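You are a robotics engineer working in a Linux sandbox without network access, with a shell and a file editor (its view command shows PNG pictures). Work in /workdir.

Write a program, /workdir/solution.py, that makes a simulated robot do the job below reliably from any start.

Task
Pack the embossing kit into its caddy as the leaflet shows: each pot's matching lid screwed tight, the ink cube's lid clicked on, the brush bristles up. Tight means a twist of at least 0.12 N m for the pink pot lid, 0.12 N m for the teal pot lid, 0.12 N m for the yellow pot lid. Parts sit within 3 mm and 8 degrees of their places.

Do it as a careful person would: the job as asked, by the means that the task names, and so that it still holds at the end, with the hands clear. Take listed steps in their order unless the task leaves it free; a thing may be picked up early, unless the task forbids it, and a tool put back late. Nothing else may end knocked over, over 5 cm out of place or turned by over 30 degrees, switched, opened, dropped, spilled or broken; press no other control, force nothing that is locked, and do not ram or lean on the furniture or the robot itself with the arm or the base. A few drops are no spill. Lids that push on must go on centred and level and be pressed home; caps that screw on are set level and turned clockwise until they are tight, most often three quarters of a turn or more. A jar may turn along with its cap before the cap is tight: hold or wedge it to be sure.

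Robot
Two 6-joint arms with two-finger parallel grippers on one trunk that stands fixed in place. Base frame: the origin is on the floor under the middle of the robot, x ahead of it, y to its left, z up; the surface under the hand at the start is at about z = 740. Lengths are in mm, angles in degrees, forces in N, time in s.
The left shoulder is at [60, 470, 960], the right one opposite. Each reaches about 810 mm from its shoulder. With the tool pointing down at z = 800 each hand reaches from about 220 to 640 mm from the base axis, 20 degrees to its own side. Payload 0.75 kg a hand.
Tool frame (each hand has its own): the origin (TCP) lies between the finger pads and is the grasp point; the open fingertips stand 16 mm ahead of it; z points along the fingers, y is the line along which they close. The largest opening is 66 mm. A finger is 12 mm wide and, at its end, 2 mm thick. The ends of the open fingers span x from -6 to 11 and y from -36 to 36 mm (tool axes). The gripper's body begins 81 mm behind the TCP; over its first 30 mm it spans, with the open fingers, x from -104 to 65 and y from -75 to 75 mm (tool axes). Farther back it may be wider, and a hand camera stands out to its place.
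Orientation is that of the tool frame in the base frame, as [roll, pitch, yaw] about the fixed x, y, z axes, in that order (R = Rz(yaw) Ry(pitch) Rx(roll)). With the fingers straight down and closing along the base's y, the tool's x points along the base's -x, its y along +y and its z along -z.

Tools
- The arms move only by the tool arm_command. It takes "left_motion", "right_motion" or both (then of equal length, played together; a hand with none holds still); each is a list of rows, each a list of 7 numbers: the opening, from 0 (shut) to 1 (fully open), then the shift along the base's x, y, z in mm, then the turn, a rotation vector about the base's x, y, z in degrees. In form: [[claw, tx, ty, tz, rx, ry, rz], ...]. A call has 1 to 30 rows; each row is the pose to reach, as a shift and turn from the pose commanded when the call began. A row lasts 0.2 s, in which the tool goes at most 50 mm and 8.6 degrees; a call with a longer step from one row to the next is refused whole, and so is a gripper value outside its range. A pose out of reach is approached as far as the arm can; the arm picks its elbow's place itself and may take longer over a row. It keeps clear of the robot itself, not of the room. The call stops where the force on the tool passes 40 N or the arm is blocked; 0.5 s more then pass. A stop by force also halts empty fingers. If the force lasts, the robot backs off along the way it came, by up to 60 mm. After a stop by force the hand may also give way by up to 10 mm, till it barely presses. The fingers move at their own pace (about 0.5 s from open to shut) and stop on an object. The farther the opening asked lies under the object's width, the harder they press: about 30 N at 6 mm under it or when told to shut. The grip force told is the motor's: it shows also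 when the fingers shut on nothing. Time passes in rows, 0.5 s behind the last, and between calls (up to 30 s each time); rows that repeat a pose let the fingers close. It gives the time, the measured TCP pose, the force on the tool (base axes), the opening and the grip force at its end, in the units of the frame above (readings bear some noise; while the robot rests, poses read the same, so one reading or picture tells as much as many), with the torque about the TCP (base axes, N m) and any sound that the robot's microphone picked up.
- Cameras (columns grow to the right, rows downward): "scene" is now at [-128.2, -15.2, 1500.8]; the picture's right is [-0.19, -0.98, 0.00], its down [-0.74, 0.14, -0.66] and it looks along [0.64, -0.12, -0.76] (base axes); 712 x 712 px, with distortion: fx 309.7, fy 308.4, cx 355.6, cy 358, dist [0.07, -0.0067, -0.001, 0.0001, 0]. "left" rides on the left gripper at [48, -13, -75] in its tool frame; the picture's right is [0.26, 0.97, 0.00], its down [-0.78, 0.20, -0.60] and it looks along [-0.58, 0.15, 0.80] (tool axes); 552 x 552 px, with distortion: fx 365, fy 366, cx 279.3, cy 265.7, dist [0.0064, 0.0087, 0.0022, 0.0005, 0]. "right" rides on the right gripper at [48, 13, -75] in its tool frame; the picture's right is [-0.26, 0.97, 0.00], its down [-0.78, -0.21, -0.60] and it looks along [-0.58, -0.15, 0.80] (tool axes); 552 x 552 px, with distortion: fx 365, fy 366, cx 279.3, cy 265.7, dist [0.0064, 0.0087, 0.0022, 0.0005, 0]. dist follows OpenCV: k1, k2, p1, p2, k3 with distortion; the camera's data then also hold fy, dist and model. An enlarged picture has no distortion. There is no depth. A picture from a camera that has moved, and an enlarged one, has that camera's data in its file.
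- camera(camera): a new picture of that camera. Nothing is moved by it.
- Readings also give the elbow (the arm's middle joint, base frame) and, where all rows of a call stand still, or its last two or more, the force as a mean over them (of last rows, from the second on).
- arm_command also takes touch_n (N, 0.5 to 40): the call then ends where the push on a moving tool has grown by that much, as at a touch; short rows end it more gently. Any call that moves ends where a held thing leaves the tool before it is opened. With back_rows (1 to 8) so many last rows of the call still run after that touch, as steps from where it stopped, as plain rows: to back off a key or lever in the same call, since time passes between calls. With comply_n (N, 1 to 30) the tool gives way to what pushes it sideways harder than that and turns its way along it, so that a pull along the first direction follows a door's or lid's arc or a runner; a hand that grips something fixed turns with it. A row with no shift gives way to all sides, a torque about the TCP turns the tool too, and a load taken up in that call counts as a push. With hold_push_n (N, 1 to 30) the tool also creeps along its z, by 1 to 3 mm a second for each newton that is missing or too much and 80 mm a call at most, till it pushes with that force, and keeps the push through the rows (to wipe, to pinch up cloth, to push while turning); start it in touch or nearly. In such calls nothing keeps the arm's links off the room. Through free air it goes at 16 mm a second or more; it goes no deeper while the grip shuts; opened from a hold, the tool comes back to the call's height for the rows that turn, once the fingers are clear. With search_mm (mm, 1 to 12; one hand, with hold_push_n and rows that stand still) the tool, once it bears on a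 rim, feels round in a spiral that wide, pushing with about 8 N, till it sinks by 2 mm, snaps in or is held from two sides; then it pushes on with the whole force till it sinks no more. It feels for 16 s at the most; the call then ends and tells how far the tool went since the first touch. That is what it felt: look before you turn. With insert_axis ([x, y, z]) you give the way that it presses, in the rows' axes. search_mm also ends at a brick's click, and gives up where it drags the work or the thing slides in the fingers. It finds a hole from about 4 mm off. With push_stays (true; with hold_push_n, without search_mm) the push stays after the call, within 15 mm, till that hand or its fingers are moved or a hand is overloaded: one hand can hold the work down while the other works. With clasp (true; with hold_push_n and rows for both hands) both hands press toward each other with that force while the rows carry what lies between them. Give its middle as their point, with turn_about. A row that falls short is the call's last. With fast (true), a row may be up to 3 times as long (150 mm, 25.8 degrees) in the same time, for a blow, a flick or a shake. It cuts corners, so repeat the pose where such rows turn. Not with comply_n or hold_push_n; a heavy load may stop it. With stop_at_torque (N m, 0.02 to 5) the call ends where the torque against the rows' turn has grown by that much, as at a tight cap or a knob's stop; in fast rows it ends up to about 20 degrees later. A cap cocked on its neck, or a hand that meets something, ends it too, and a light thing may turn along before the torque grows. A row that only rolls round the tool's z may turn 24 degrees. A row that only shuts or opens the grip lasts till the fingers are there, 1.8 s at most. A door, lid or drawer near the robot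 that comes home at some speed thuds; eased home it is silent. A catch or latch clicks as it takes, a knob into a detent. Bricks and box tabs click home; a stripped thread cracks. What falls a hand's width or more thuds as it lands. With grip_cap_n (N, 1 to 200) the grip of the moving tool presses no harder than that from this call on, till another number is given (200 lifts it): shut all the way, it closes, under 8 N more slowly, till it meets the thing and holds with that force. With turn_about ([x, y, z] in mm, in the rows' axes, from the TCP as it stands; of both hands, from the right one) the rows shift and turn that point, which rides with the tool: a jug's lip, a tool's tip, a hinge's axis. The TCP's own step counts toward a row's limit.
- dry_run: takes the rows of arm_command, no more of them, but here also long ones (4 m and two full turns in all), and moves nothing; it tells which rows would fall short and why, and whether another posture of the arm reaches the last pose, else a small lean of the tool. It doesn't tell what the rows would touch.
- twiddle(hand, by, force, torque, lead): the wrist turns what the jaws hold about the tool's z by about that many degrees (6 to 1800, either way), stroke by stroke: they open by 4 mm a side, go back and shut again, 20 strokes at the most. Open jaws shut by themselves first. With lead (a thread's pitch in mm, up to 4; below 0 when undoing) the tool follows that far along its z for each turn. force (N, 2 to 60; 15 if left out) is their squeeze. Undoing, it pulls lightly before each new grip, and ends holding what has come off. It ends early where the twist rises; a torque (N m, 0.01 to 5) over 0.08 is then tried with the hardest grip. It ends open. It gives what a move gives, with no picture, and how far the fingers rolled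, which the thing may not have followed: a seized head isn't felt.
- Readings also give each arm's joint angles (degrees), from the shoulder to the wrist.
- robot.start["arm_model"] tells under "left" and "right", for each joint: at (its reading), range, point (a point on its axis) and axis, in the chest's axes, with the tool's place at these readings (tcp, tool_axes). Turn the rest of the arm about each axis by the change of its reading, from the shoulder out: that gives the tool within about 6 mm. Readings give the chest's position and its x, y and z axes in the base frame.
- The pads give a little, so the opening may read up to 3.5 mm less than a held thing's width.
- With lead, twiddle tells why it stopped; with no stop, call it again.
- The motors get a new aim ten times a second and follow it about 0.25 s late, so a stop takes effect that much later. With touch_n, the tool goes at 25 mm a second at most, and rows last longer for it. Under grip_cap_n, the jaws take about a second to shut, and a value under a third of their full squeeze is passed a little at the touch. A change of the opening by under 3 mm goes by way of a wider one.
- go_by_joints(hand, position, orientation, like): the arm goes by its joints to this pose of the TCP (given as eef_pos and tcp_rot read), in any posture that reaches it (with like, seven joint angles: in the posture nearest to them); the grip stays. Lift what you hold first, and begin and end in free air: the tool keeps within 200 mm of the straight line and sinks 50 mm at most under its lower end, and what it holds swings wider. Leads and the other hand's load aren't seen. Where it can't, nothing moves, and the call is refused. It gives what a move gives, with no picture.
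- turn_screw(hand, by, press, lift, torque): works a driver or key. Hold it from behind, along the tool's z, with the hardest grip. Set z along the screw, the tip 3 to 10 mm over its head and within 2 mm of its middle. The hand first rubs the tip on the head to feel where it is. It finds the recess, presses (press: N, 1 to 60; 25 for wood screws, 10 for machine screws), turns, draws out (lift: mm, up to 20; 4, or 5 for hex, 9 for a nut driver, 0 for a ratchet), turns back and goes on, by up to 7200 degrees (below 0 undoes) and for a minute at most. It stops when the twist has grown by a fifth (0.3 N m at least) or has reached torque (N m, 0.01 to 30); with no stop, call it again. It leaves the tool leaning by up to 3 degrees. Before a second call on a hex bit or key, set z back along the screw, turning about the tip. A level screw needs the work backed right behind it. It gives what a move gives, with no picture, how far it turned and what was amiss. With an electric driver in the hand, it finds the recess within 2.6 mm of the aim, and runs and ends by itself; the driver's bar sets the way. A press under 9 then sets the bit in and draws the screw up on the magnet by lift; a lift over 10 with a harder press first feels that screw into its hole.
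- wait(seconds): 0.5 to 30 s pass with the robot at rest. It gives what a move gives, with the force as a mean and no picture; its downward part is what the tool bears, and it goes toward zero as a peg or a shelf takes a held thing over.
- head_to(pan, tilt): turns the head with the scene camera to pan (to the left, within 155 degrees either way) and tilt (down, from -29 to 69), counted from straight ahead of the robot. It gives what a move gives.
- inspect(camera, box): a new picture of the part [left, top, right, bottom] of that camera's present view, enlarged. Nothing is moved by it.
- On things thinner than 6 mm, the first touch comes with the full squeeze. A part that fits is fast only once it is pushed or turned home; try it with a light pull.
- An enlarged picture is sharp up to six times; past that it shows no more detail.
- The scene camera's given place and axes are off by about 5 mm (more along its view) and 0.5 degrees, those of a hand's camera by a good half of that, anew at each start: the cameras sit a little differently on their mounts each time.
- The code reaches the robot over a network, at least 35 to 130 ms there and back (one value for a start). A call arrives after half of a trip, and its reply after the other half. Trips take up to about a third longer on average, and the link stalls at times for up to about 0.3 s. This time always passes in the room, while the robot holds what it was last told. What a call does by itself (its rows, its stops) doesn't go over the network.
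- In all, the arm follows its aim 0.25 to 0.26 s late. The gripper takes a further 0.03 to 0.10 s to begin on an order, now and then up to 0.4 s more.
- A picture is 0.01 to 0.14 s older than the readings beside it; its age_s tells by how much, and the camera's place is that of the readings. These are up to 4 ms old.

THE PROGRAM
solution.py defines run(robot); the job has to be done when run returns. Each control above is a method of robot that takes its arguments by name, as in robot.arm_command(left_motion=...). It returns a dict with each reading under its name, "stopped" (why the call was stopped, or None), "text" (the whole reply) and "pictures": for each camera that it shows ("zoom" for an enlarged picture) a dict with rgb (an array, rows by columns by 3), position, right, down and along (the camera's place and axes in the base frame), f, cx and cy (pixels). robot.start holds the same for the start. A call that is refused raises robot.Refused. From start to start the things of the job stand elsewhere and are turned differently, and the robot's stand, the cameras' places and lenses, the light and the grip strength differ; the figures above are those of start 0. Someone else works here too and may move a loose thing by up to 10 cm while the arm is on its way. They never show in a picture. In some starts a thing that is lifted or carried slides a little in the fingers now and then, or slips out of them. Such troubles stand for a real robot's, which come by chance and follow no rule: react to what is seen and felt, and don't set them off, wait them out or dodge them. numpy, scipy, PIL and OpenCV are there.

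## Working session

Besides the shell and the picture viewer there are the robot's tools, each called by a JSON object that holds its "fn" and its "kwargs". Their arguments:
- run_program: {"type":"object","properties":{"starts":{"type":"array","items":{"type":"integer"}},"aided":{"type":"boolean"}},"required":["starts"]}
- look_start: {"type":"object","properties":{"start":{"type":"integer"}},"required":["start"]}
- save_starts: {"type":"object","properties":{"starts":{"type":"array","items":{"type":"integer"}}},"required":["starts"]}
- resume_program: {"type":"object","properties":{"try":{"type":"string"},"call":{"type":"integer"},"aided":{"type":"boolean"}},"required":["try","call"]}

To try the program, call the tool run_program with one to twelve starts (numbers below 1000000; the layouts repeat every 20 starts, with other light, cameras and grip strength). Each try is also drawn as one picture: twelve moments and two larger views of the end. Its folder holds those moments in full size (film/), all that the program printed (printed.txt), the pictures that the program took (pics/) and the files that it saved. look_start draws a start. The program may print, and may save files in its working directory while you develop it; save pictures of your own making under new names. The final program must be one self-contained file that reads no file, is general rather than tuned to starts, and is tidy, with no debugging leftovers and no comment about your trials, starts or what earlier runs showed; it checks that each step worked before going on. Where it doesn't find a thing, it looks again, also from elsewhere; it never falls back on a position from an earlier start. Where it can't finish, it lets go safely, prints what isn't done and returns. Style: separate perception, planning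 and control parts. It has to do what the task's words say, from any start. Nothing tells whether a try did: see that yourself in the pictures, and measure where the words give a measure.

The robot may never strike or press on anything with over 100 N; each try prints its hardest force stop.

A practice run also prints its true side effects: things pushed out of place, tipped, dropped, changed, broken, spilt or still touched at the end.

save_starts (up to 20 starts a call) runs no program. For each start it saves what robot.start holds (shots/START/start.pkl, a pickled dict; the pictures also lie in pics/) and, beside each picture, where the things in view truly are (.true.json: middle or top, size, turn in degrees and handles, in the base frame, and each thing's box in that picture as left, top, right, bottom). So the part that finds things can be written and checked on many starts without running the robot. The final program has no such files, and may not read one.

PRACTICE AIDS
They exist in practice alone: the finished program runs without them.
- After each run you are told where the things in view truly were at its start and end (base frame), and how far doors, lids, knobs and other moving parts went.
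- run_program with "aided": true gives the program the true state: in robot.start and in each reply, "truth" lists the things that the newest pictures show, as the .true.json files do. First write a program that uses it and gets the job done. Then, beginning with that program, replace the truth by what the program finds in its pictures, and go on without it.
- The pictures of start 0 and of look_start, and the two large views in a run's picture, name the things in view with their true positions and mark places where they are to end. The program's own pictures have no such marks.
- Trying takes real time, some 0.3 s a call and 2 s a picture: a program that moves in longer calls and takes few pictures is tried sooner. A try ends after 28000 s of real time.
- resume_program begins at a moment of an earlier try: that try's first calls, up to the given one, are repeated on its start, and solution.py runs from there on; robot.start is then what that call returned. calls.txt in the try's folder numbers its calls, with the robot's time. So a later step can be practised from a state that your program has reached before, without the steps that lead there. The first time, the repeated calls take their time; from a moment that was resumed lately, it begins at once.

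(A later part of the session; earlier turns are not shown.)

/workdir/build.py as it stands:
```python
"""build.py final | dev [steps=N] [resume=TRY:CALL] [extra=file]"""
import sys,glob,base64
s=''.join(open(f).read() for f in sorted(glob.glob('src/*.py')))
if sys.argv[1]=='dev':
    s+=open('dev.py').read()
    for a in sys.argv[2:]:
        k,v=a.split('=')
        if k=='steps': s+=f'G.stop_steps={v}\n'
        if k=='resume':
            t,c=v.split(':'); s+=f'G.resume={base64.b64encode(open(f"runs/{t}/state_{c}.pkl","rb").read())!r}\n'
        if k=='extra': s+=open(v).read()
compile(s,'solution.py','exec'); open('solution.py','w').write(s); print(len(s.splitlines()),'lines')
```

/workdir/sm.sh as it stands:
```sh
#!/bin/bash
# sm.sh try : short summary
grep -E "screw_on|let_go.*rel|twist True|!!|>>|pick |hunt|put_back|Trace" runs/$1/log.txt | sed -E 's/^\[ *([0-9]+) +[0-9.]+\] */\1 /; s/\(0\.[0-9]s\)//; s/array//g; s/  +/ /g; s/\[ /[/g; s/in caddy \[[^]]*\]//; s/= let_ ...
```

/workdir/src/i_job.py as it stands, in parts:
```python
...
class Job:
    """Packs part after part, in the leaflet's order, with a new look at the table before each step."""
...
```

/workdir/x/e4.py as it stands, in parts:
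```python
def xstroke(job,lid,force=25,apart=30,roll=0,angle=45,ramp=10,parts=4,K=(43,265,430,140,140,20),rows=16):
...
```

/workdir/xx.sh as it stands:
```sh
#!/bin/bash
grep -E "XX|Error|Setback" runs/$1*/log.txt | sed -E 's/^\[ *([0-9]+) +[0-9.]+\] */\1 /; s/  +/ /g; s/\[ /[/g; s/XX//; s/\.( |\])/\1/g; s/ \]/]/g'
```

```bash
cd /workdir && ./xx.sh 034; cat dev.py; cat x/e4a.py | tail -12
```

```text
9  teal lid Stroke(right pitch -30 angle 45) force 25 apart 30 roll 0 K (43, 265, 430, 140, 140, 20)
10  press lid 0 pot 0 rel 441 tilt 0 at [-1 -1] cad [0 0] tip [-0.7 -0.2 -0.5] ylev -0.5 dq [0 -0 0.1 -0.3 0 0.3] Fz 26 M6 -0.14
11  11 lid 3 pot 3 rel 441 tilt 0 at [-1 -1] cad [0 0] tip [-1.2 -0 -0.5] ylev -0.4 dq [0 -0.2 0.6 -0.2 -0.3 -0.1] Fz 22 M6 -0.09
12  22 lid 6 pot 6 rel 441 tilt 0 at [0 0] cad [0 0] tip [-1.3 0.1 -0.4] ylev -0.4 dq [0 -0.2 0.5 -0.2 -0.1 -0.4] Fz 22 M6 -0.11
13  34 lid 9 pot 8 rel 442 tilt 0 at [0 0] cad [0 0] tip [-0.9 0.1 -0.3] ylev -0.4 dq [0.1 -0.3 0.7 -0.5 -0.2 -0.2] Fz 22 M6 -0.06
14  45 lid 11 pot 11 rel 441 tilt 0 at [0 0] cad [0 0] tip [0.1 -1 -0.1] ylev -0.3 dq [-0 0 0 -0.2 0.2 -0.7] Fz 22 M6 -0.11
15  eased lid 11 pot 11 rel 441 tilt 0 at [0 0] cad [0 0] tip [0.4 -0.7 -0.2] ylev -0.2 dq [0 0.2 -0.4 -0.2 0.4 -0.4] Fz 7 M6 -0.08
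27  teal lid Stroke(right pitch -30 angle 45) force 25 apart 30 roll 2 K (43, 265, 430, 140, 140, 20)
28  press lid 0 pot 0 rel 441 tilt 0 at [0 0] cad [0 0] tip [-0.2 -0.3 -0.2] ylev -0.0 dq [0 0 -0.1 -0.2 0.2 0.1] Fz 26 M6 -0.14
29  11 lid 5 pot 5 rel 441 tilt 1 at [-1 -1] cad [0 0] tip [0.2 -1.5 0] ylev 0.6 dq [-0 -0.2 0.5 -0.6 -0.7 -0.1] Fz 22 M6 -0.15
30  22 lid 8 pot 8 rel 441 tilt 1 at [-1 -1] cad [0 0] tip [0.6 -2.2 0.1] ylev 0.5 dq [-0.1 -0 0.1 -0.4 -0.4 -0.8] Fz 22 M6 -0.10
31  34 lid 12 pot 11 rel 442 tilt 1 at [-1 -1] cad [0 0] tip [0.2 -2.9 -0] ylev 0.7 dq [-0.3 -0.2 0.4 -0.1 -0.6 -1] Fz 21 M6 -0.17
32  45 lid 14 pot 14 rel 441 tilt 1 at [-1 -1] cad [0 0] tip [0.7 -3.9 0] ylev 0.7 dq [-0.3 -0.1 0.3 -0.6 -0.6 -0.6] Fz 22 M6 -0.15
33  eased lid 15 pot 15 rel 441 tilt 0 at [-1 -1] cad [0 0] tip [0.7 -3.1 -0] ylev 0.7 dq [-0.2 0.4 -0.8 -0.3 0.2 -0.4] Fz 8 M6 -0.07
44  teal lid Stroke(right pitch -30 angle 45) force 25 apart 30 roll 4 K (43, 265, 430, 140, 140, 20)
45  press lid 0 pot 0 rel 441 tilt 0 at [0 0] cad [0 0] tip [-0.3 -0.4 -0.3] ylev -0.1 dq [-0 -0.1 0.3 -0.1 -0.3 -0.1] Fz 26 M6 -0.11
46  11 lid 6 pot 6 rel 441 tilt 1 at [-1 -1] cad [0 0] tip [0.4 -2.4 0.2] ylev 1.2 dq [-0.1 -0.1 0.4 -0.5 -0.6 -0.7] Fz 23 M6 -0.16
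47  22 lid 12 pot 11 rel 442 tilt 1 at [-1 -2] cad [0 0] tip [0.8 -3.3 0.5] ylev 1.1 dq [-0.2 -0.1 0.3 -0.7 -0.6 -0.7] Fz 22 M6 -0.13
48  34 lid 16 pot 15 rel 442 tilt 1 at [-2 -1] cad [0 0] tip [1.1 -4.1 0.5] ylev 1.3 dq [-0.3 0.1 -0.1 -0.4 -0.3 -0.9] Fz 21 M6 -0.13
49  45 lid 20 pot 20 rel 441 tilt 1 at [-2 -1] cad [-1 -1] tip [1 -5.6 0.7] ylev 1.5 dq [-0.4 -0 0.1 -0.4 -0.6 -0.9] Fz 21 M6 -0.15
50  eased lid 21 pot 20 rel 442 tilt 1 at [-1 -0] cad [-1 -1] tip [1 -4.7 0.5] ylev 1.7 dq [-0.3 0.1 -0 -0.7 -0.4 -0.1] Fz 8 M6 -0.09
64  pink lid Stroke(left pitch -30 angle 30) force 25 apart 30 roll 0 K (43, 265, 430, 140, 140, 20)
65  press lid 0 pot 0 rel 440 tilt 0 at [-1 1] cad [-1 1] tip [0 0.1 -1.7] ylev 0.2 dq [-0 0.1 0.1 0.1 -0.2 0] Fz 26 M6 0.07
66  8 lid 2 pot 2 rel 440 tilt 0 at [-1 0] cad [-1 1] tip [-1.4 -0.2 -1.4] ylev 0.1 dq [-0.1 -0.1 0.3 0.4 0 -0.8] Fz 22 M6 0.03
67  15 lid 5 pot 5 rel 440 tilt 0 at [-1 0] cad [-1 1] tip [-2.4 0.3 -1.3] ylev -0.3 dq [0.1 0 0 0.1 0.6 -0.4] Fz 23 M6 0.07
68  22 lid 12 pot 12 rel 440 tilt 1 at [1 1] cad [0 0] tip [-0.4 1.2 -1.5] ylev -0.4 dq [0.2 0.5 -0.8 -0.2 0.7 -0.2] Fz 26 M6 0.02
69  30 lid 16 pot 16 rel 440 tilt 0 at [0 1] cad [0 0] tip [-1.2 1.9 -1.5] ylev -0.4 dq [0.2 0.4 -0.7 -0 0.7 -0.4] Fz 24 M6 0.03
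70  eased lid 16 pot 16 rel 440 tilt 0 at [1 1] cad [0 0] tip [-1.4 1.3 -0.3] ylev -0.3 dq [0.1 0.4 -0.8 0.2 0.9 -0.3] Fz 3 M6 -0.02
81  pink lid Stroke(left pitch -30 angle 30) force 25 apart 30 roll 2 K (43, 265, 430, 140, 140, 20)
82  press lid 0 pot 0 rel 440 tilt 0 at [-1 -1] cad [0 0] tip [-0.7 0.3 -1.9] ylev 0.2 dq [-0 0.2 -0.1 0.2 0.2 -0.1] Fz 23 M6 -0.00
83  8 lid 7 pot 7 rel 440 tilt 0 at [-1 -1] cad [0 0] tip [-1 -0.1 -1.7] ylev 0.3 dq [-0 0.2 -0.2 0 0.4 -0.8] Fz 22 M6 -0.07
84  15 lid 15 pot 15 rel 440 tilt 0 at [-1 -1] cad [0 0] tip [-1.2 -0.7 -1.8] ylev 0.5 dq [0 0.1 0.2 -0.3 0.1 -0.1] Fz 23 M6 -0.03
85  22 lid 18 pot 18 rel 440 tilt 0 at [-1 -1] cad [0 0] tip [-1.3 -0.9 -1.8] ylev 0.6 dq [-0 -0.1 0.4 -0.2 -0.2 -0.4] Fz 22 M6 -0.03
86  30 lid 21 pot 21 rel 440 tilt 0 at [-1 -1] cad [0 0] tip [-1.3 -1.3 -1.7] ylev 0.5 dq [0 0 0.3 -0.5 -0.2 -0.1] Fz 21 M6 -0.04
87  eased lid 21 pot 21 rel 440 tilt 0 at [-1 -1] cad [0 0] tip [-1.1 -1.2 -1] ylev 0.7 dq [-0 -0.1 0.5 -0.3 -0.4 -0.1] Fz 5 M6 -0.06
99  pink lid Stroke(left pitch -30 angle 30) force 25 apart 30 roll 4 K (43, 265, 430, 140, 140, 20)
100  press lid 0 pot 0 rel 440 tilt 1 at [0 0] cad [0 0] tip [-0.3 0.6 -1.1] ylev 0.3 dq [0 0.2 -0.2 0 0.2 -0.1] Fz 20 M6 0.02
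101  8 lid 3 pot 3 rel 440 tilt 1 at [0 0] cad [0 0] tip [-0.3 -0.3 -1.4] ylev 0.8 dq [0.1 0.3 -0.3 -0.3 0.3 -0.5] Fz 21 M6 -0.05
102  15 lid 5 pot 5 rel 440 tilt 1 at [-1 -1] cad [-1 -1] tip [0.5 -1.1 -1.2] ylev 1.3 dq [0 0.2 -0 -0.2 -0.4 -0.7] Fz 21 M6 -0.12
103  22 lid 8 pot 8 rel 440 tilt 1 at [-1 -1] cad [-1 -1] tip [-0.5 -1.2 -1.1] ylev 0.9 dq [0.1 0.4 -0.6 -0.2 0.2 -0.7] Fz 21 M6 -0.05
104  30 lid 10 pot 10 rel 440 tilt 1 at [-1 -1] cad [-1 -1] tip [-2 -1.2 -0.9] ylev 1.0 dq [0 -0.1 0.6 -0.2 -0.5 -0.7] Fz 20 M6 0.02
105  eased lid 10 pot 10 rel 440 tilt 0 at [0 0] cad [-1 -1] tip [-1.6 -1.1 -0.3] ylev 1.2 dq [0 0.6 -1 0.2 0.6 -0.6] Fz 7 M6 -0.02


# ======== development harness (not part of the final program)
import pickle, time as _time, traceback, base64
np.set_printoptions(precision=2,suppress=True,linewidth=220)
TN={'caddy':'kit caddy','board':'embossing kit project board','leaflet':'embossing kit leaflet','basket':'shirt basket','brush stand':'brush stand','brush':'dusting brush','ink cube':'mini ink cube','ink cube lid':'ink cube lid'}
for _c in POWDERS: TN[_c+' pot']=_c+' powder pot'; TN[_c+' lid']=_c+' pot lid'
class G: FITS=None; rec=None; depth=0; LOG=None; job=None; save=True; hook=None; stop_steps=None; resume=None
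def log(*a): print(f'[{G.rec.n:4d} {G.rec.clock:6.1f}]'+'  '*G.depth,*a,file=G.LOG,flush=True)
class Rec:
    def __init__(s,robot):
        s.r=robot; s.start=robot.start; s.Refused=robot.Refused; s.n=0; s.truth={}; s.f=open('rec.pkl','wb') if G.save else None; s.clock=0; G.rec=s; s.note('start',{},robot.start)
    def note(s,name,kw,r):
        for t in r.get('truth',[]): s.truth[t['name']]=t
        s.clock=r.get('clock',s.clock)
        if s.f:
            d=dict(r); d['pictures']={k:dict(p,rgb=None) for k,p in r.get('pictures',{}).items()}
            pickle.dump((name,kw,d),s.f); s.f.flush()
        extra=[l for l in r['text'].split('\n') if not l.startswith(('stops so','clock','left_','right_','chest','head','left joints','right joints'))]
        if name not in('camera','inspect','start') and extra: log('>>',extra)
    def __getattr__(s,name):
        def call(**kw):
            s.n+=1
            try: r=getattr(s.r,name)(**kw)
            except s.Refused as e:
                if s.f: pickle.dump((name,kw,{'refused':str(e),'pictures':{}}),s.f)
                raise
            s.note(name,kw,r); return r
        return call
def tru(thing):
    t=G.rec.truth.get(TN.get(thing.name))
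    return t and (np.array(t['centre']),t['yaw'],t['tilt'])
def in_caddy(thing):
    t,c=tru(thing),tru(G.job.world.caddy)
    if not t or not c: return None
    return turn(-Z*c[1])@(t[0]-c[0])
def err(thing,frame=None):
    frame=thing.frame if frame is None else frame
    if frame is None: return 'None'
    t=tru(thing); s=f'at {frame[:3,3].round(1)} lean {lean(frame):.1f}'
    if not t: return s
    if thing is G.job.world.caddy or G.job.world.caddy.frame is None: return s+f' yaw {np.degrees(np.arctan2(frame[1,0],frame[0,0])):.1f} TRUE {t}'
    return s+f' ERR {(apply(inverse(G.job.world.caddy.frame),frame[:3,3])-in_caddy(thing)).round(1)} tilt {t[2]}'
def show(v):
    if isinstance(v,Thing): return v.name
    if isinstance(v,Hold): return f'Hold({v.part.name},{v.reach.model.side},pitch {np.degrees(np.arctan2(v.grasp[2,0],-v.grasp[2,2])):.0f},cost {v.cost:.1f})'
    if isinstance(v,Stroke): return f'Stroke({v.reach.model.side} pitch {np.degrees(np.arctan2(v.start[2,0],-v.start[2,2])):.0f} angle {v.angle})'
    if isinstance(v,Hand): return v.arm.side
    if isinstance(v,np.ndarray): return f'<{v[:3,3].round(1)} lean {lean(v):.0f}>' if v.shape==(4,4) else str(v.round(2)) if v.size<8 else f'array{v.shape}'
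    if isinstance(v,float): return f'{v:.3f}'
    if isinstance(v,(tuple,list)): return '('+', '.join(map(show,v[:4]))+')'
    return str(v)[:40]
def trace(cls,name,after=None,quiet=False):
    f=getattr(cls,name)
    def g(self,*a,**k):
        if not quiet: log(name,getattr(self,'side',show(self) if isinstance(self,Hand) else ''),*map(show,a))
        G.depth+=1; t=_time.process_time()
        try: r=f(self,*a,**k)
        except Setback as e:
            if not hasattr(e,'told'): e.told=1; log('!!',name,e)
            raise
        finally: G.depth-=1
        if after: log('  =',name,after(self,r,*a),f'({_time.process_time()-t:.1f}s)')
        if G.hook: G.hook(name,self,r,*a)
        return r
    setattr(cls,name,g)
def state(job):
    return dict(things={t.name:(t.frame,{k:v for k,v in vars(t).items() if k in('fastened','turned','heights')}) for t in job.world.things},head=(job.head.wide.frame,job.head.gain),
        hands=[(h.arm.model.errors,h.arm.command,h.arm.opening,h.arm.anchored,h.camera.gains,h.calibrated,h.origin,h.load and (h.load.part.name,h.load.grasp)) for h in job.hands],
        replies=[dict(h.arm.reply,pictures={}) for h in job.hands],
        start={k:({c:dict(p,rgb=p['rgb'].shape) for c,p in v.items()} if k=='pictures' else v) for k,v in job.robot.start.items()})
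def restore(robot,st):
    now=robot.start
    robot.start=dict(st['start'],pictures={c:dict(p,rgb=np.full(p['rgb'],100,'u1')) for c,p in st['start']['pictures'].items()})
    job=Job(robot); named={t.name:t for t in job.world.things}
    for n,(f,d) in st['things'].items(): named[n].frame=f; vars(named[n]).update(d); 'loose' in d and vars(named[n]).update(fastened=bool(named[n].under) and not d['loose'])
    job.head.wide.frame,job.head.gain=st['head']
    for h,s in zip(job.hands,st['hands']):
        h.arm.model.errors,h.arm.command,h.arm.opening,h.arm.anchored,h.camera.gains,h.calibrated,h.origin,l=s; h.arm.reply=now
        h.load=l and Hold(named[l[0]],h.reach,l[1])
    for h,r in zip(job.hands,st.get('replies',[])): h.arm.reply=r
    return job
def instrument():
    global fit_thing
    ft=fit_thing
    def fit_thing(*a,**k):
        G.fit=ft(*a,**k); G.fits.append(G.fit); del G.fits[:-12]; return G.fit
    G.fits=[]
    fq=lambda f:f'sup {f.support:.2f} like {f.likeness:.2f} shown {f.shown:.2f} doubt {f.doubt:.2f}'
    for n in('carry','carry_on','fasten','hunt'): trace(Job,n)
    for n in('calibrate','pick','put','hover','click_on','screw_on','put_back'): trace(Hand,n)
    trace(Hand,'go',lambda s,r,q:f'{s.arm.side} q {q.round(0)} miss {(s.arm.joints-q).round(2)}',True)
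    trace(Hand,'come_down',lambda s,r,g,*a:f'miss {step_between(g,s.arm.tool).round(1)}',True)
    trace(Arm,'grip',lambda s,r,o:f'gap {s.gap} force {s.reading("gripper_force")}',True)
    trace(Hand,'let_go',lambda s,r,p:f'true {tru(p)} in caddy {in_caddy(p)}'+(f' rel {(tru(p.under)[1]-tru(p)[1])%360} turned {p.turned}' if p.under and tru(p) else ''),True)
    trace(Arm,'twist',lambda s,r,*a:f'{r}',True)
    trace(Arm,'home_in',lambda s,r,g,p,t:f'miss {(apply(s.tool,p)-apply(g,p)).round(2)}',True)
    trace(Arm,'lower',lambda s,r,g,p,*a:f'{a} left {r:.1f} miss {(apply(s.tool,p)-apply(g,p)).round(2)} turn {step_between(g,s.tool)[3:].round(1)} F {s.reading("ft_force")}',True)
    trace(Arm,'press',lambda s,r,p,f,*a:f'{f:.1f} at {apply(s.tool,p).round(1)} F {s.reading("ft_force")} M {s.reading("moment")} q {s.joints.round(0)}',True)
    trace(HandCamera,'measure',lambda s,r,t,*a:f'{t.name} {fq(G.fit)} {err(t)}',True)
    trace(HandCamera,'grasp_on',lambda s,r,l:f'change {step_between(inverse(l.grasp),inverse(r)).round(1)} sup {[round(float(f.support),2) for f in G.fits[-7:]]} {err(l.part,s.tool@inverse(r))}',True)
    trace(HandCamera,'calibrate',lambda s,r:f'{r} {fq(G.fit)} errors {s.model.errors.round(1)} worst {np.abs(s.misses()).max() if s.sightings else 0:.1f}',True)
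    trace(HeadCamera,'survey',lambda s,r:''.join(f'\n{"":20}{t.name:13} {"sits" if t in s.world.parts and s.world.sits(t) else "    "} {err(t)}' for t in [s.world.caddy,s.world.stand,*s.world.parts]),True)
    def keep(name):
        f=getattr(HandCamera,name)
        def g(self,*a):
            if G.FITS: pickle.dump((name,G.rec.n,self.model.side,self.gap,getattr(a[0],'name',None),state(G.job),dict(G.rec.truth)),G.FITS); G.FITS.flush()
            return f(self,*a)
        setattr(HandCamera,name,g)
    keep('measure'); keep('grasp_on')
    step=Job.step
    def step2(self):
        if G.save: pickle.dump(state(self),open(f'state_{G.rec.n}.pkl','wb'))
        if G.stop_steps is not None:
            G.stop_steps-=1
            if G.stop_steps<0: return False
        log('STEP'); return step(self)
    Job.step=step2
def run(robot):
    G.LOG=G.LOG or open('log.txt','w'); G.FITS=open('fits.pkl','wb'); instrument(); rec=Rec(robot)
    try:
        G.job=restore(rec,pickle.loads(base64.b64decode(G.resume))) if G.resume else Job(rec)
        G.job.run()
    except Exception:
        log(traceback.format_exc()); print(traceback.format_exc()[-700:])
    print('calls',rec.n,'clock',rec.clock,'cpu',round(_time.process_time()))
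            arm.play([q+arm.lag(q,path[-1]-path[0]+1.5)+force*arm.yielding(q,tips) for q in path[i+1:i+n+1]],rest=1); note(f'{shares[i+n]:.0f}',path[i+n])
    except Setback as e: log('XX   stop',str(e)[:80])
    arm.press(tips,0,[min(path,key=lambda q:np.linalg.norm(q-arm.joints))]); note('eased',path[-1])
    hand.let_go(lid)
REL0={'pink lid':230,'teal lid':110,'yellow lid':152}
def xrun(self):
    P,T,Yl=self.world.lids
    for lid in (T,P):
        xstroke(self,lid,roll=0)
        xstroke(self,lid,roll=2)
        xstroke(self,lid,roll=4)
Job.run=xrun
```

```bash
cd /workdir && ./sm.sh 030_start8 | tail -60; ./xx.sh 032 | head -70
```

```text
878  (([529., -52., 801.]), -171.0, 0)  rel 145.0 turned 315 
891  (([529., -52., 801.]), 157.0, 0)  rel 146.0 turned 360 
906  (([529., -53., 801.]), 106.0, 0)  rel 146.0 turned 405 
918  (([529., -52., 801.]), 62.0, 0)  rel 147.0 turned 450 
934  (([527., -53., 801.]), 22.0, 0)  rel 160.0 turned 495 
949  (([522., -58., 801.]), -16.0, 0)  rel 161.0 turned 495 
949 !! screw_on the teal lid does not feel tight
954 screw_on right teal lid Stroke(right pitch -20 angle 60)
969  (([521., -59., 801.]), -43.0, 0)  rel 161.0 turned 495 
982  (([518., -62., 801.]), -76.0, 0)  rel 161.0 turned 495 
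982 !! screw_on the teal lid does not feel tight
987 screw_on right teal lid Stroke(right pitch -10 angle 55)
1001  (([518., -62., 801.]), -129.0, 0)  rel 163.0 turned 495 
1016  (([517., -62., 801.]), 173.0, 0)  rel 163.0 turned 495 
1016 !! screw_on the teal lid does not feel tight
1021 screw_on right teal lid Stroke(right pitch -20 angle 70)
1035  (([517., -62., 801.]), 151.0, 0)  rel 163.0 turned 495 
1047  (([516., -63., 801.]), 115.0, 0)  rel 163.0 turned 495 
1047 !! screw_on the teal lid does not feel tight
1052 screw_on right teal lid Stroke(right pitch -20 angle 75)
1065  (([517., -62., 801.]), 81.0, 0)  rel 162.0 turned 495 
1079  (([516., -62., 801.]), 47.0, 0)  rel 163.0 turned 495 
1079 !! screw_on the teal lid does not feel tight
1084 screw_on right teal lid Stroke(right pitch -10 angle 60)
1097  (([516., -63., 801.]), -9.0, 0)  rel 163.0 turned 495 
1110  (([516., -62., 801.]), -66.0, 0)  rel 163.0 turned 495 
1110 !! screw_on the teal lid does not feel tight
1115 screw_on right teal lid Stroke(right pitch -10 angle 60)
1130  (([516., -63., 801.]), -119.0, 0)  rel 163.0 turned 495 
1143  (([516., -63., 801.]), -174.0, 0)  rel 163.0 turned 495 
1143 !! screw_on the teal lid does not feel tight
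1148 screw_on right teal lid Stroke(right pitch -20 angle 75)
1161  (([515., -63., 801.]), 155.0, 0)  rel 163.0 turned 495 
1174  (([513., -65., 801.]), 123.0, 0)  rel 163.0 turned 495 
1174 !! screw_on the teal lid does not feel tight
1179 screw_on right teal lid Stroke(right pitch -10 angle 65)
1192  (([513., -65., 801.]), 70.0, 0)  rel 163.0 turned 495 
1201 >> ['stopped in row 20 (right hand): the torque grew by the amount asked; the commanded pose is now the measured one']
1201 !! press stopped in row 20 (right hand): the torque grew by the amount asked; the commanded pose is now the measured one
1205 = twist True 
1207  (([513., -64., 801.]), 25.0, 0)  rel 163.0 turned 495 
1212 pick right Hold(yellow lid,right,pitch 0,cost 0.1)
1242  (([511., -133., 805.]), -168.0, 0)  rel 140.0 turned 0 
1248 screw_on right yellow lid Stroke(right pitch 0 angle 280)
1263  (([511., -133., 802.]), -93.0, 0)  rel 60.0 turned 0 
1281  (([510., -133., 801.]), -16.0, 0)  rel 220.0 turned 275 
1295  (([510., -133., 801.]), -73.0, 0)  rel 230.0 turned 550 
1307 >> ['stopped in row 4 (right hand): the torque grew by the amount asked; the commanded pose is now the measured one']
1307 !! press stopped in row 4 (right hand): the torque grew by the amount asked; the commanded pose is now the measured one
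1309 = twist True 
1311  (([511., -133., 801.]), -73.0, 0)  rel 230.0 turned 550 
1316 pick left Hold(ink cube,left,pitch 20,cost 1.7)
1328 !! hover the hand has no room at the ink cube
1356 pick right Hold(ink cube,right,pitch -10,cost 1.1)
1394 pick right Hold(ink cube lid,right,pitch -10,cost 0.4)
1417 >> ['heard: snap']
1420  (([453., -24., 784.]), -93.0, 0)  rel 270.0 turned 0 
1427 pick right Hold(brush,right,pitch -20,cost 0.8)
1461 put_back left
1461 put_back right
9  teal lid Stroke(right pitch -30 angle 45) force 25 apart 31 roll 12.5 ramp 25
10  touch lid 0 pot 0 rel 441 tilt 0 at [554 -67] caddy [522 -68] gap 30.5 tip [0.5 0.6 2.3] Fz 7.9 M6 0.05
12  press lid -1 pot 0 rel 440 tilt 3 at [551 -69] caddy [522 -69] gap 30.5 tip [-3.4 -3 2.7] Fz 24.3 M6 -0.06
14  11 lid 2 pot 2 rel 441 tilt 3 at [552 -70] caddy [522 -69] gap 30.8 tip [-6.3 -6 2.9] Fz 23.4 M6 -0.12
16  22 lid 5 pot 5 rel 441 tilt 4 at [552 -70] caddy [522 -69] gap 30.4 tip [-4 -7 2.8] Fz 23.3 M6 -0.18
18  34 lid 8 pot 7 rel 442 tilt 4 at [552 -70] caddy [522 -69] gap 30.5 tip [-1.6 -7.7 3.3] Fz 23.9 M6 -0.19
20  45 lid 9 pot 9 rel 441 tilt 4 at [552 -70] caddy [522 -69] gap 30.5 tip [0.8 -8.3 3.4] Fz 24.6 M6 -0.26
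22  eased lid 9 pot 9 rel 441 tilt 0 at [554 -67] caddy [522 -69] gap 31.0 tip [3.4 -2.3 3.7] Fz 10.4 M6 -0.08
24  off lid 9 pot 9 rel 441 tilt 0 at [553 -67] caddy [522 -69] gap 30.5 tip [1.9 -3.8 18.4] Fz -4.8 M6 0.03
32  teal lid Stroke(right pitch -30 angle 45) force 25 apart 31 roll 4 ramp 25
32  touch lid 0 pot 0 rel 442 tilt 0 at [553 -67] caddy [522 -69] gap 30.7 tip [0.5 0.5 2.3] Fz 5.5 M6 -0.05
33  press lid 0 pot 0 rel 442 tilt 2 at [551 -69] caddy [522 -69] gap 30.7 tip [-3.4 -3.6 2.6] Fz 26.9 M6 -0.05
34  11 lid 1 pot 2 rel 441 tilt 1 at [552 -69] caddy [521 -69] gap 31.0 tip [-5.9 -5.7 2.3] Fz 23.0 M6 -0.07
35  22 lid 5 pot 5 rel 442 tilt 1 at [552 -69] caddy [521 -69] gap 30.8 tip [-6.3 -5.6 2.2] Fz 23.8 M6 -0.19
36  34 lid 8 pot 9 rel 441 tilt 1 at [553 -69] caddy [521 -69] gap 30.8 tip [-3.8 -5.6 2.3] Fz 23.7 M6 -0.14
37  45 lid 11 pot 12 rel 441 tilt 1 at [553 -68] caddy [521 -69] gap 30.7 tip [-1.6 -5.2 2.4] Fz 24.2 M6 -0.17
38  eased lid 10 pot 11 rel 441 tilt 0 at [553 -67] caddy [522 -69] gap 30.8 tip [0.7 -2.6 2.8] Fz 6.8 M6 -0.09
40  off lid 10 pot 11 rel 441 tilt 0 at [553 -67] caddy [522 -69] gap 30.6 tip [-1.5 -4.6 15.5] Fz -6.6 M6 0.01
49  teal lid Stroke(right pitch -30 angle 45) force 25 apart 31 roll 21 ramp 25
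50  touch lid 0 pot 0 rel 442 tilt 0 at [553 -67] caddy [522 -69] gap 30.7 tip [0.8 0.9 2.3] Fz 7.0 M6 0.03
52  press lid -2 pot -1 rel 441 tilt 3 at [550 -69] caddy [521 -69] gap 30.7 tip [-3.7 -2 3] Fz 24.8 M6 -0.09
54  11 lid 1 pot 2 rel 441 tilt 3 at [551 -70] caddy [521 -69] gap 30.6 tip [-4.9 -6 3.1] Fz 23.7 M6 -0.20
56  22 lid 6 pot 5 rel 443 tilt 6 at [551 -72] caddy [521 -69] gap 30.3 tip [-2.4 -7.9 4.1] Fz 25.2 M6 -0.24
58  34 lid 8 pot 7 rel 443 tilt 7 at [551 -72] caddy [521 -69] gap 30.5 tip [0.9 -9.1 4.4] Fz 25.1 M6 -0.20
60  45 lid 9 pot 8 rel 443 tilt 7 at [550 -71] caddy [521 -69] gap 30.5 tip [3.2 -9.7 4.6] Fz 25.5 M6 -0.19
62  eased lid 9 pot 8 rel 443 tilt 0 at [552 -67] caddy [521 -69] gap 31.0 tip [5.1 -2.5 5.2] Fz 7.0 M6 -0.07
64  off lid 8 pot 8 rel 442 tilt 0 at [553 -67] caddy [521 -69] gap 30.4 tip [4 -4.5 20.1] Fz -4.7 M6 -0.01
73  teal lid Stroke(right pitch -30 angle 45) force 25 apart 36 roll 12.5 ramp 25
73  touch lid 0 pot 0 rel 442 tilt 0 at [553 -67] caddy [521 -69] gap 35.9 tip [0.7 0.2 2.2] Fz 6.4 M6 -0.05
74  press lid 1 pot 0 rel 443 tilt 6 at [549 -70] caddy [521 -69] gap 35.9 tip [-3.8 -4 3.6] Fz 24.5 M6 -0.07
75  11 lid 4 pot 4 rel 442 tilt 4 at [551 -70] caddy [521 -69] gap 35.7 tip [-5.7 -6.4 3.1] Fz 23.4 M6 -0.20
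76  22 lid 8 pot 7 rel 443 tilt 4 at [551 -70] caddy [521 -69] gap 35.4 tip [-2.4 -7.3 3.2] Fz 24.5 M6 -0.32
77  34 lid 11 pot 9 rel 444 tilt 4 at [551 -71] caddy [521 -69] gap 35.4 tip [-0.1 -7.8 3.5] Fz 25.5 M6 -0.24
78  45 lid 12 pot 11 rel 443 tilt 4 at [551 -71] caddy [521 -69] gap 35.6 tip [2.6 -8.7 3.3] Fz 24.8 M6 -0.25
79  eased lid 12 pot 11 rel 443 tilt 0 at [552 -67] caddy [521 -69] gap 36.1 tip [4.2 -4.6 3.7] Fz 8.7 M6 -0.08
81  off lid 12 pot 11 rel 443 tilt 0 at [552 -68] caddy [521 -69] gap 35.7 tip [3.2 -6.5 19] Fz -5.4 M6 -0.00
94  pink lid Stroke(left pitch -30 angle 30) force 25 apart 31 roll 12.5 ramp 25
95  touch lid 0 pot 0 rel 440 tilt 0 at [550 2] caddy [521 -69] gap 31.0 tip [-0 -1.2 0.8] Fz 4.6 M6 -0.07
97  press lid -1 pot 0 rel 439 tilt 10 at [544 7] caddy [521 -69] gap 31.1 tip [-8.2 7 1.4] Fz 26.4 M6 0.03
99  8 lid 3 pot 3 rel 440 tilt 8 at [545 6] caddy [521 -69] gap 31.1 tip [-8.9 7.8 1.1] Fz 26.0 M6 -0.03
101  15 lid 8 pot 7 rel 441 tilt 6 at [545 5] caddy [521 -69] gap 31.1 tip [-8.5 8.1 0.6] Fz 24.8 M6 -0.12
103  22 lid 11 pot 10 rel 441 tilt 6 at [545 5] caddy [521 -69] gap 30.7 tip [-8.4 7 0.8] Fz 24.1 M6 -0.06
105  30 lid 15 pot 13 rel 442 tilt 6 at [545 5] caddy [521 -69] gap 30.7 tip [-7.8 6.1 0.8] Fz 23.7 M6 -0.08
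107  eased lid 14 pot 13 rel 441 tilt 0 at [551 1] caddy [522 -69] gap 30.9 tip [-0.2 -0.2 2.9] Fz 5.0 M6 0.02
109  off lid 14 pot 13 rel 441 tilt 0 at [550 1] caddy [522 -69] gap 30.9 tip [-3 1 16.7] Fz -5.4 M6 0.05
118  pink lid Stroke(left pitch -30 angle 30) force 25 apart 31 roll 4 ramp 25
118  touch lid 0 pot 0 rel 442 tilt 0 at [551 1] caddy [522 -69] gap 31.2 tip [0.4 -0.7 0.8] Fz 3.6 M6 0.03
119  press lid 0 pot 0 rel 442 tilt 9 at [545 6] caddy [521 -69] gap 31.2 tip [-6.2 5.8 1.4] Fz 26.7 M6 0.06
120  8 lid 1 pot 2 rel 441 tilt 10 at [545 7] caddy [521 -69] gap 31.2 tip [-7.6 9 1.2] Fz 24.8 M6 0.00
121  15 lid 4 pot 5 rel 441 tilt 7 at [547 6] caddy [521 -69] gap 31.3 tip [-6.8 8.8 0.7] Fz 23.7 M6 0.02
122  22 lid 7 pot 7 rel 442 tilt 3 at [548 3] caddy [521 -69] gap 31.3 tip [-5.9 7.7 0.2] Fz 24.1 M6 -0.01
123  30 lid 9 pot 9 rel 442 tilt 1 at [548 3] caddy [521 -69] gap 31.3 tip [-5.7 8.3 -0.2] Fz 22.9 M6 -0.05
124  eased lid 10 pot 10 rel 442 tilt 1 at [555 -3] caddy [525 -72] gap 31.4 tip [0 1.7 0.5] Fz 4.1 M6 0.02
126  off lid 10 pot 10 rel 442 tilt 0 at [555 -2] caddy [525 -72] gap 30.8 tip [-1.1 1.7 19.1] Fz -4.3 M6 -0.01
136  pink lid Stroke(left pitch -30 angle 30) force 25 apart 31 roll 21 ramp 25
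137  touch lid 0 pot 0 rel 442 tilt 0 at [555 -2] caddy [525 -72] gap 30.7 tip [0.2 -0.2 1] Fz 3.1 M6 0.06
138  stop stopped in row 9 (left hand): the force on the tool passed its limit at 40 N (th
141  eased lid 0 pot 0 rel 442 tilt 0 at [555 -2] caddy [525 -72] gap 30.7 tip [-1.3 1.3 0.8] Fz 5.1 M6 -0.00
143  off lid 0 pot 0 rel 442 tilt 0 at [555 -2] caddy [525 -72] gap 30.7 tip [-2 1.6 16.1] Fz -4.1 M6 0.04
150  pink lid Stroke(left pitch -40 angle 40) force 25 apart 36 roll 12.5 ramp 25
150  touch lid 0 pot 0 rel 442 tilt 0 at [555 -1] caddy [525 -72] gap 36.1 tip [0.4 -0.7 0.6] Fz 4.1 M6 0.12
151  press lid -1 pot -1 rel 442 tilt 8 at [551 3] caddy [525 -72] gap 35.7 tip [-5.5 6.2 0.9] Fz 27.2 M6 -0.02
152  10 lid -6 pot -6 rel 442 tilt 4 at [554 1] caddy [525 -72] gap 36.6 tip [-7.6 9 -1.8] Fz 26.8 M6 0.35
153  20 lid -5 pot -5 rel 442 tilt 3 at [556 -1] caddy [525 -72] gap 36.3 tip [-6.7 10 -2.6] Fz 26.3 M6 0.26
154  30 lid 2 pot 2 rel 442 tilt 7 at [559 -2] caddy [525 -72] gap 36.3 tip [-1.7 11.4 -2.4] Fz 25.9 M6 0.31
155  40 lid 6 pot 5 rel 443 tilt 13 at [562 -3] caddy [525 -72] gap 36.2 tip [2.8 12.7 -2.7] Fz 25.9 M6 0.25
156  eased lid 6 pot 6 rel 442 tilt 13 at [562 -4] caddy [525 -72] gap 36.2 tip [3.5 3.1 -1] Fz 2.9 M6 0.04
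158  off lid 6 pot 6 rel 442 tilt 12 at [562 -4] caddy [525 -72] gap 35.9 tip [2.5 4.1 17.9] Fz -5.5 M6 0.02
```

```bash
cd /workdir && cp x/e4.py x/e4a.py && cat >> x/e4a.py <<'E'
def xrun(self):
    P,T,Yl=self.world.lids
    for lid in (T,P):
        xstroke(self,lid,roll=1,rows=6 if lid is T else 4,parts=1)
        xstroke(self,lid,roll=1,rows=6 if lid is T else 4,parts=1,apart=33)
        xstroke(self,lid,roll=1,force=31,parts=2)
        xstroke(self,lid,roll=1,force=31,rows=6 if lid is T else 4,parts=1,apart=33)
Job.run=xrun
E
python build.py dev resume=031_start59:842 extra=x/e4a.py
```

```text
1958 lines
```

{"fn": "resume_program", "kwargs": {"try": "031_start59", "call": 842, "aided": true}}

```text
start 59: the program ran to its end; ended at 1589 s after 116 calls; force stops 1, the hardest at 40 N; side effects: none; picture: runs/035_start59/film.png
truly, at the start (base frame, mm): kit caddy middle [527.0, -69.0, 760.0], turned -87.0 degrees; pink powder pot middle [410.0, -51.0, 773.0], turned 33.0 degrees; teal powder pot middle [435.0, 172.0, 773.0], turned -91.0 degrees; yellow powder pot middle [589.0, 118.0, 773.0], turned 114.0 degrees; mini ink cube middle [374.0, 40.0, 763.0], turned -114.0 degrees; dusting brush middle [526.0, -384.0, 803.0], turned 93.0 degrees; pink pot lid middle [388.0, -258.0, 755.0], turned 42.0 degrees; teal pot lid middle [590.0, -242.0, 755.0], turned -175.0 degrees; yellow pot lid middle [654.0, -330.0, 755.0], turned -104.0 degrees; ink cube lid middle [460.0, -249.0, 755.0], turned 102.0 degrees; brush stand middle [526.0, -384.0, 760.0], turned -87.0 degrees; embossing kit project board middle [495.0, -70.0, 744.0], turned -87.0 degrees
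truly, at the end (base frame, mm): kit caddy middle [522.0, -68.0, 760.0], turned -88.0 degrees; pink powder pot middle [550.0, 2.0, 780.0], turned -97.0 degrees; teal powder pot middle [553.0, -68.0, 780.0], turned 180.0 degrees; yellow powder pot middle [555.0, -137.0, 780.0], turned 26.0 degrees; mini ink cube middle [373.0, 40.0, 763.0], turned -114.0 degrees; dusting brush middle [525.0, -384.0, 803.0], turned 93.0 degrees; pink pot lid middle [550.0, 2.0, 801.0], turned -50.0 degrees; teal pot lid middle [553.0, -68.0, 801.0], turned -14.0 degrees; yellow pot lid middle [555.0, -137.0, 801.0], turned 151.0 degrees; ink cube lid middle [459.0, -249.0, 755.0], turned 102.0 degrees; embossing kit project board middle [494.0, -70.0, 744.0], turned -87.0 degrees; embossing kit leaflet middle [809.0, -160.0, 873.0], turned -85.0 degrees; brush stand middle [525.0, -384.0, 760.0], turned -87.0 degrees
calls 116 clock 1588.7 cpu 4
```

```bash
cd /workdir && ./xx.sh 035
```

```text
9  teal lid Stroke(right pitch -30 angle 45) force 25 apart 30 roll 1 K (43, 265, 430, 140, 140, 20)
10  press lid 0 pot 0 rel 441 tilt 0 at [0 0] cad [0 0] tip [-0.3 -0.4 -0.3] ylev 0.2 dq [-0 -0 0.1 -0.1 -0.1 -0.1] Fz 26 M6 -0.16
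11  45 lid 17 pot 17 rel 441 tilt 0 at [-1 -0] cad [0 0] tip [-0.9 -2.7 0.1] ylev 0.3 dq [-0.2 -0.6 1.3 -0.4 -1 -0.5] Fz 21 M6 -0.14
12  eased lid 18 pot 18 rel 441 tilt 0 at [-1 -0] cad [0 0] tip [-0.9 -1.3 0.3] ylev 0.5 dq [-0.1 -0.1 0.2 -0.1 0 -0] Fz 6 M6 -0.10
23  teal lid Stroke(right pitch -30 angle 45) force 25 apart 33 roll 1 K (43, 265, 430, 140, 140, 20)
24  press lid 0 pot 0 rel 442 tilt 1 at [0 0] cad [0 0] tip [-0.4 -0.4 -0.2] ylev 0.4 dq [-0 -0.1 0.2 0.1 -0.1 -0.4] Fz 26 M6 -0.13
25  45 lid 40 pot 40 rel 442 tilt 0 at [-1 -1] cad [0 0] tip [-0.4 -2.7 0.1] ylev 0.3 dq [-0.2 0 -0.1 -0.4 0 -0.7] Fz 22 M6 -0.11
26  eased lid 40 pot 41 rel 441 tilt 0 at [-1 -1] cad [0 0] tip [0.1 -2.3 -0] ylev 0.5 dq [-0.1 0.2 -0.5 -0.4 0.1 -0.3] Fz 9 M6 -0.05
36  teal lid Stroke(right pitch -30 angle 45) force 31 apart 30 roll 1 K (43, 265, 430, 140, 140, 20)
37  press lid 0 pot 0 rel 441 tilt 0 at [0 0] cad [0 0] tip [-0.6 -0.5 -0.1] ylev 0.0 dq [-0 -0.1 0.2 -0 -0.1 -0.4] Fz 30 M6 -0.18
38  22 lid 5 pot 4 rel 442 tilt 0 at [0 0] cad [0 0] tip [-0.5 -1.3 -0.1] ylev 0.2 dq [-0.1 -0.1 0.3 -0.1 -0.2 -0.8] Fz 26 M6 -0.18
39  45 lid 10 pot 9 rel 442 tilt 0 at [0 0] cad [-1 -1] tip [-0.2 -2.2 -0] ylev -0.1 dq [-0.1 0.2 -0.4 -0.5 0.2 -0.7] Fz 26 M6 -0.14
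40  eased lid 11 pot 9 rel 443 tilt 0 at [0 0] cad [0 0] tip [0.2 -1.6 -0.3] ylev 0.2 dq [-0 0.4 -0.7 -0.3 0.3 -0.3] Fz 8 M6 -0.07
51  teal lid Stroke(right pitch -30 angle 45) force 31 apart 33 roll 1 K (43, 265, 430, 140, 140, 20)
52  press lid 0 pot 0 rel 442 tilt 0 at [0 0] cad [0 0] tip [-0.4 -0.6 -0.5] ylev -0.4 dq [-0 0 0 -0.1 0.1 0.1] Fz 31 M6 -0.16
53  45 lid 46 pot 44 rel 444 tilt 0 at [-1 -1] cad [0 0] tip [-1.5 -1.6 0.2] ylev -0.2 dq [-0 -0.4 1.1 -0.4 -0.8 -0.3] Fz 26 M6 -0.11
54  eased lid 47 pot 44 rel 445 tilt 0 at [0 -1] cad [0 0] tip [-0.6 -1.2 0] ylev -0.2 dq [0 0.3 -0.4 -0.1 0.2 -0.2] Fz 9 M6 -0.03
68  pink lid Stroke(left pitch -30 angle 30) force 25 apart 30 roll 1 K (43, 265, 430, 140, 140, 20)
69  press lid 0 pot 0 rel 439 tilt 0 at [-1 0] cad [0 0] tip [-0.5 0 -1] ylev 0.2 dq [-0 0 0.1 0.2 -0 -0.1] Fz 23 M6 0.06
70  30 lid 30 pot 29 rel 440 tilt 0 at [-1 -1] cad [0 0] tip [-1 -0.6 -1] ylev 0.1 dq [0 -0.2 0.8 -0.2 -0.6 -0.3] Fz 22 M6 0.01
71  eased lid 31 pot 30 rel 440 tilt 0 at [-1 -1] cad [0 0] tip [-1.3 -0.8 0] ylev 0.1 dq [0 0.4 -0.8 0 0.8 -0.1] Fz 3 M6 -0.03
83  pink lid Stroke(left pitch -30 angle 30) force 25 apart 33 roll 1 K (43, 265, 430, 140, 140, 20)
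84  press lid 0 pot 0 rel 440 tilt 1 at [-1 0] cad [0 0] tip [-0.5 0.2 -1] ylev 0.5 dq [-0 0.3 -0.5 0.2 0.6 -0.3] Fz 21 M6 -0.04
85  30 lid 9 pot 8 rel 441 tilt 0 at [-1 0] cad [0 0] tip [-1.5 0.1 -1] ylev 0.2 dq [0.1 -0.2 0.6 -0.1 -0.4 -0.3] Fz 22 M6 -0.00
86  eased lid 9 pot 9 rel 440 tilt 0 at [-1 0] cad [0 0] tip [-2 0.1 0.1] ylev 0.1 dq [0.1 0.2 -0.5 -0 0.7 -0.1] Fz 3 M6 0.00
96  pink lid Stroke(left pitch -30 angle 30) force 31 apart 30 roll 1 K (43, 265, 430, 140, 140, 20)
97  press lid 0 pot 0 rel 441 tilt 1 at [0 0] cad [0 0] tip [-0.6 0.2 -1.2] ylev 0.3 dq [-0.1 0.2 -0.2 0.4 0.3 -0.4] Fz 26 M6 0.03
98  15 lid 6 pot 5 rel 442 tilt 0 at [0 0] cad [0 0] tip [-2.2 0.7 -1.3] ylev -0.1 dq [0.1 -0.2 0.7 -0 -0.1 -0.5] Fz 27 M6 0.02
99  30 lid 13 pot 11 rel 443 tilt 0 at [0 0] cad [0 0] tip [-3.1 1.7 -1.3] ylev -0.2 dq [0.2 -0.1 0.4 0.1 0.1 -0.1] Fz 27 M6 0.08
100  eased lid 14 pot 12 rel 443 tilt 1 at [1 -0] cad [0 0] tip [-1.5 1.1 0.1] ylev -0.1 dq [0.2 0.3 -0.5 0.2 0.5 -0.3] Fz 6 M6 -0.03
111  pink lid Stroke(left pitch -30 angle 30) force 31 apart 33 roll 1 K (43, 265, 430, 140, 140, 20)
112  stop stopped in row 8 (left hand): the force on the tool passed its limit at 40 N (th
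114  eased lid 0 pot 0 rel 443 tilt 0 at [0 0] cad [0 0] tip [-0.1 0.2 0] ylev 0.3 dq [-4.9 -6.2 12.3 19.6 -12.9 -42.8] Fz 4 M6 0.03
```

```bash
cd /workdir && grep -a "= press" runs/035_start59/log.txt | cut -c1-200 | head -20; grep -a "40 N" runs/035_start59/log.txt | cut -c1-400 | head -3; echo; grep -a "= press" runs/027_start13/log.txt | cut -c1-200 | head -14; cat t9.py
```

```text
[  10 1422.9]   = press 25.0 at [553.9 -69.4 807.4] F [ 9.   6.7 26.2] M [-0.31 -0.02  0.05] q [38. 50. 61.  1. 42.  4.] (0.0s)
[  12 1427.0]   = press 0.0 at [554.  -70.5 808. ] F [8.8 7.2 6.3] M [-0.38  0.2  -0.09] q [ 44.  61.  40. -24.  67.  64.] (0.0s)
[  24 1443.6]   = press 25.0 at [553.6 -70.1 807.5] F [ 4.4  3.5 25.9] M [-0.34  0.    0.01] q [38. 50. 62.  1. 42.  4.] (0.0s)
[  26 1447.7]   = press 0.0 at [555.2 -71.2 807.7] F [8.9 7.3 8.6] M [-0.3   0.21 -0.11] q [ 44.  61.  40. -24.  67.  64.] (0.0s)
[  37 1463.5]   = press 31.0 at [553.5 -69.8 807.9] F [-3.3 -1.7 29.6] M [-0.11 -0.38  0.04] q [38. 50. 61.  1. 43.  4.] (0.0s)
[  40 1470.4]   = press 0.0 at [554.9 -70.2 807.6] F [17.2 15.8  7.9] M [-0.29  0.2  -0.08] q [ 44.  61.  39. -24.  68.  64.] (0.0s)
[  52 1487.1]   = press 31.0 at [553.5 -69.9 807.2] F [ 4.6  2.7 30.9] M [-0.02 -0.28  0.09] q [38. 50. 61. -0. 43.  5.] (0.0s)
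[  54 1491.5]   = press 0.0 at [553.7 -70.5 807.7] F [12.7 12.8  8.6] M [-0.24  0.22 -0.11] q [ 45.  61.  39. -25.  68.  65.] (0.0s)
[  69 1520.3]   = press 25.0 at [549.5   0.6 807.2] F [-4.5  2.2 23.2] M [-0.18 -0.31 -0.01] q [-43.  58.  46.  -3.  46.   1.] (0.0s)
[  71 1524.1]   = press 0.0 at [548.2   0.6 808.2] F [-22.5  14.7   3.3] M [-0.24 -0.22  0.13] q [-38.  64.  33. -23.  60.  43.] (0.0s)
[  84 1541.5]   = press 25.0 at [547.6   1.7 807.2] F [-10.    9.8  21.2] M [-0.37 -0.27  0.02] q [-43.  58.  46.  -3.  47.   0.] (0.0s)
[  86 1545.2]   = press 0.0 at [546.4   2.6 808.3] F [-21.9  15.7   3. ] M [-0.25 -0.23  0.1 ] q [-38.  64.  34. -22.  60.  43.] (0.0s)
[  97 1560.5]   = press 31.0 at [547.3   2.7 807.1] F [-10.3  10.3  26.1] M [-0.33 -0.31 -0.03] q [-43.  57.  46.  -3.  47.   0.] (0.0s)
[ 100 1567.7]   = press 0.0 at [547.4   4.  808.4] F [ 5.2 -3.6  6.1] M [ 0.25  0.26 -0.09] q [-38.  64.  34. -23.  60.  43.] (0.0s)
[ 114 1586.1]   = press 0.0 at [548.3   1.5 808.2] F [-2.9  1.5  4. ] M [0.29 0.19 0.  ] q [-43.  57.  47.  -3.  46.   0.] (0.0s)
[ 112 1584.2]   >> ['stopped in row 8 (left hand): the force on the tool passed its limit at 40 N (the readings are from after the stop); the commanded pose is now the measured one']
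[ 112 1584.2]   !! press stopped in row 8 (left hand): the force on the tool passed its limit at 40 N (the readings are from after the stop); the commanded pose is now the measured one
[ 112 1584.2] XX   stop stopped in row 8 (left hand): the force on the tool passed its limit at 40 N (th

[ 118  255.3]       = press 3.0 at [364.4  -8.6 762.6] F [-10.1  16.3   0.2] M [-0.29 -0.24  0.03] q [-57.  59.  45.  -1.  80.  -2.] (0.0s)
[ 187  357.1]       = press 4.0 at [339.1 -75.3 797.8] F [ 4.4  6.4 10.4] M [-0.19  0.12 -0.13] q [ 62.  31.  96. -26.  46.  70.] (0.0s)
[ 208  392.8]       = press 10.0 at [338.1 -74.8 811.7] F [-2.1 -4.5 11.1] M [ 0.48 -0.31  0.  ] q [  56.   36.   83.   -3.   63. -139.] (0.0s)
[ 210  402.9]       = press 10.0 at [336.4 -75.5 809.7] F [-0.7 -1.9  8.8] M [-0.01  0.08  0.  ] q [ 56.  36.  83.  -3.  63. 140.] (0.0s)
[ 227  432.6]       = press 23.0 at [337.3 -76.5 809.3] F [ 6.3  7.1 25.7] M [ 0.19 -0.14  0.  ] q [  56.   36.   83.   -3.   63. -140.] (0.0s)
[ 229  443.2]       = press 23.0 at [336.9 -77.  807.9] F [ 5.4  5.4 23. ] M [ 0.27 -0.13  0.16] q [ 56.  35.  84.  -3.  62. 140.] (0.0s)
[ 244  471.1]       = press 25.0 at [337.5 -77.  807.7] F [ 8.6 10.1 29.1] M [ 0.14  0.1  -0.05] q [  56.   35.   84.   -3.   62. -139.] (0.0s)
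[ 277  523.2]       = press 4.0 at [370.5 -13.3 797.6] F [-1.2 -2.6  7.5] M [ 0.33 -0.18  0.16] q [ 61.  41.  77. -19.  50.  44.] (0.0s)
[ 297  558.1]       = press 10.0 at [368.4 -13.2 811.5] F [ 1.9  1.7 14.5] M [ 0.19 -0.22  0.01] q [  57.   49.   58.   -3.   74. -138.] (0.0s)
[ 299  568.2]       = press 10.0 at [368.9 -14.2 809.7] F [-1.6 -3.5 10.1] M [ 0.36 -0.11  0.06] q [ 57.  49.  59.  -3.  74. 141.] (0.0s)
[ 311  592.9]       = press 23.0 at [368.2 -12.9 809.2] F [ 7.5 10.4 26.3] M [ 0.11 -0.15 -0.03] q [  57.   49.   58.   -3.   74. -139.] (0.0s)
[ 313  603.4]       = press 23.0 at [367.9 -15.9 807.8] F [-2.4 -5.5 23.4] M [ 0.57 -0.1   0.1 ] q [ 57.  49.  59.  -3.  74. 141.] (0.0s)
[ 326  629.6]       = press 25.0 at [368.2 -13.6 807.5] F [ 3.1  7.  29.5] M [ 0.41 -0.2  -0.03] q [  57.   49.   58.   -3.   74. -139.] (0.0s)
[ 364  684.9]       = press 4.0 at [400.2  49.5 799.3] F [-14.  -17.    5.5] M [ 0.37 -0.44 -0.09] q [ 51.  58.  45.  19.  69. 109.] (0.0s)
"""t9.py try : torque readings in the screwing strokes"""
import sys,re,numpy as np
np.set_printoptions(precision=2,suppress=True,linewidth=200)
L=open(f'runs/{sys.argv[1]}/log.txt').read().split('\n'); P=[]
vec=lambda s:np.array(s.split(),float)
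for l in L:
    m=re.search(r'= press ([\d.]+) at \[(.*?)\] F \[(.*?)\] M \[(.*?)\] q \[(.*?)\]',l)
    if m: P.append((float(m[1]),*[vec(m[i]) for i in (2,3,4,5)]))
    if 'screw_on' in l and '!!' not in l: print(l[14:].strip())
    if '= come_down' in l: P=[]
    m=re.search(r'let_go true \(array\(\[.*?\]\), (-?[\d.]+).* rel ([\d.]+)',l)
    if m and len(P)>1:
        print(l[1:5],int(P[0][0]),' | '.join(f'F {p[2].round()} M {p[3]}' for p in P),'yaw',m[1],'rel',m[2])
```

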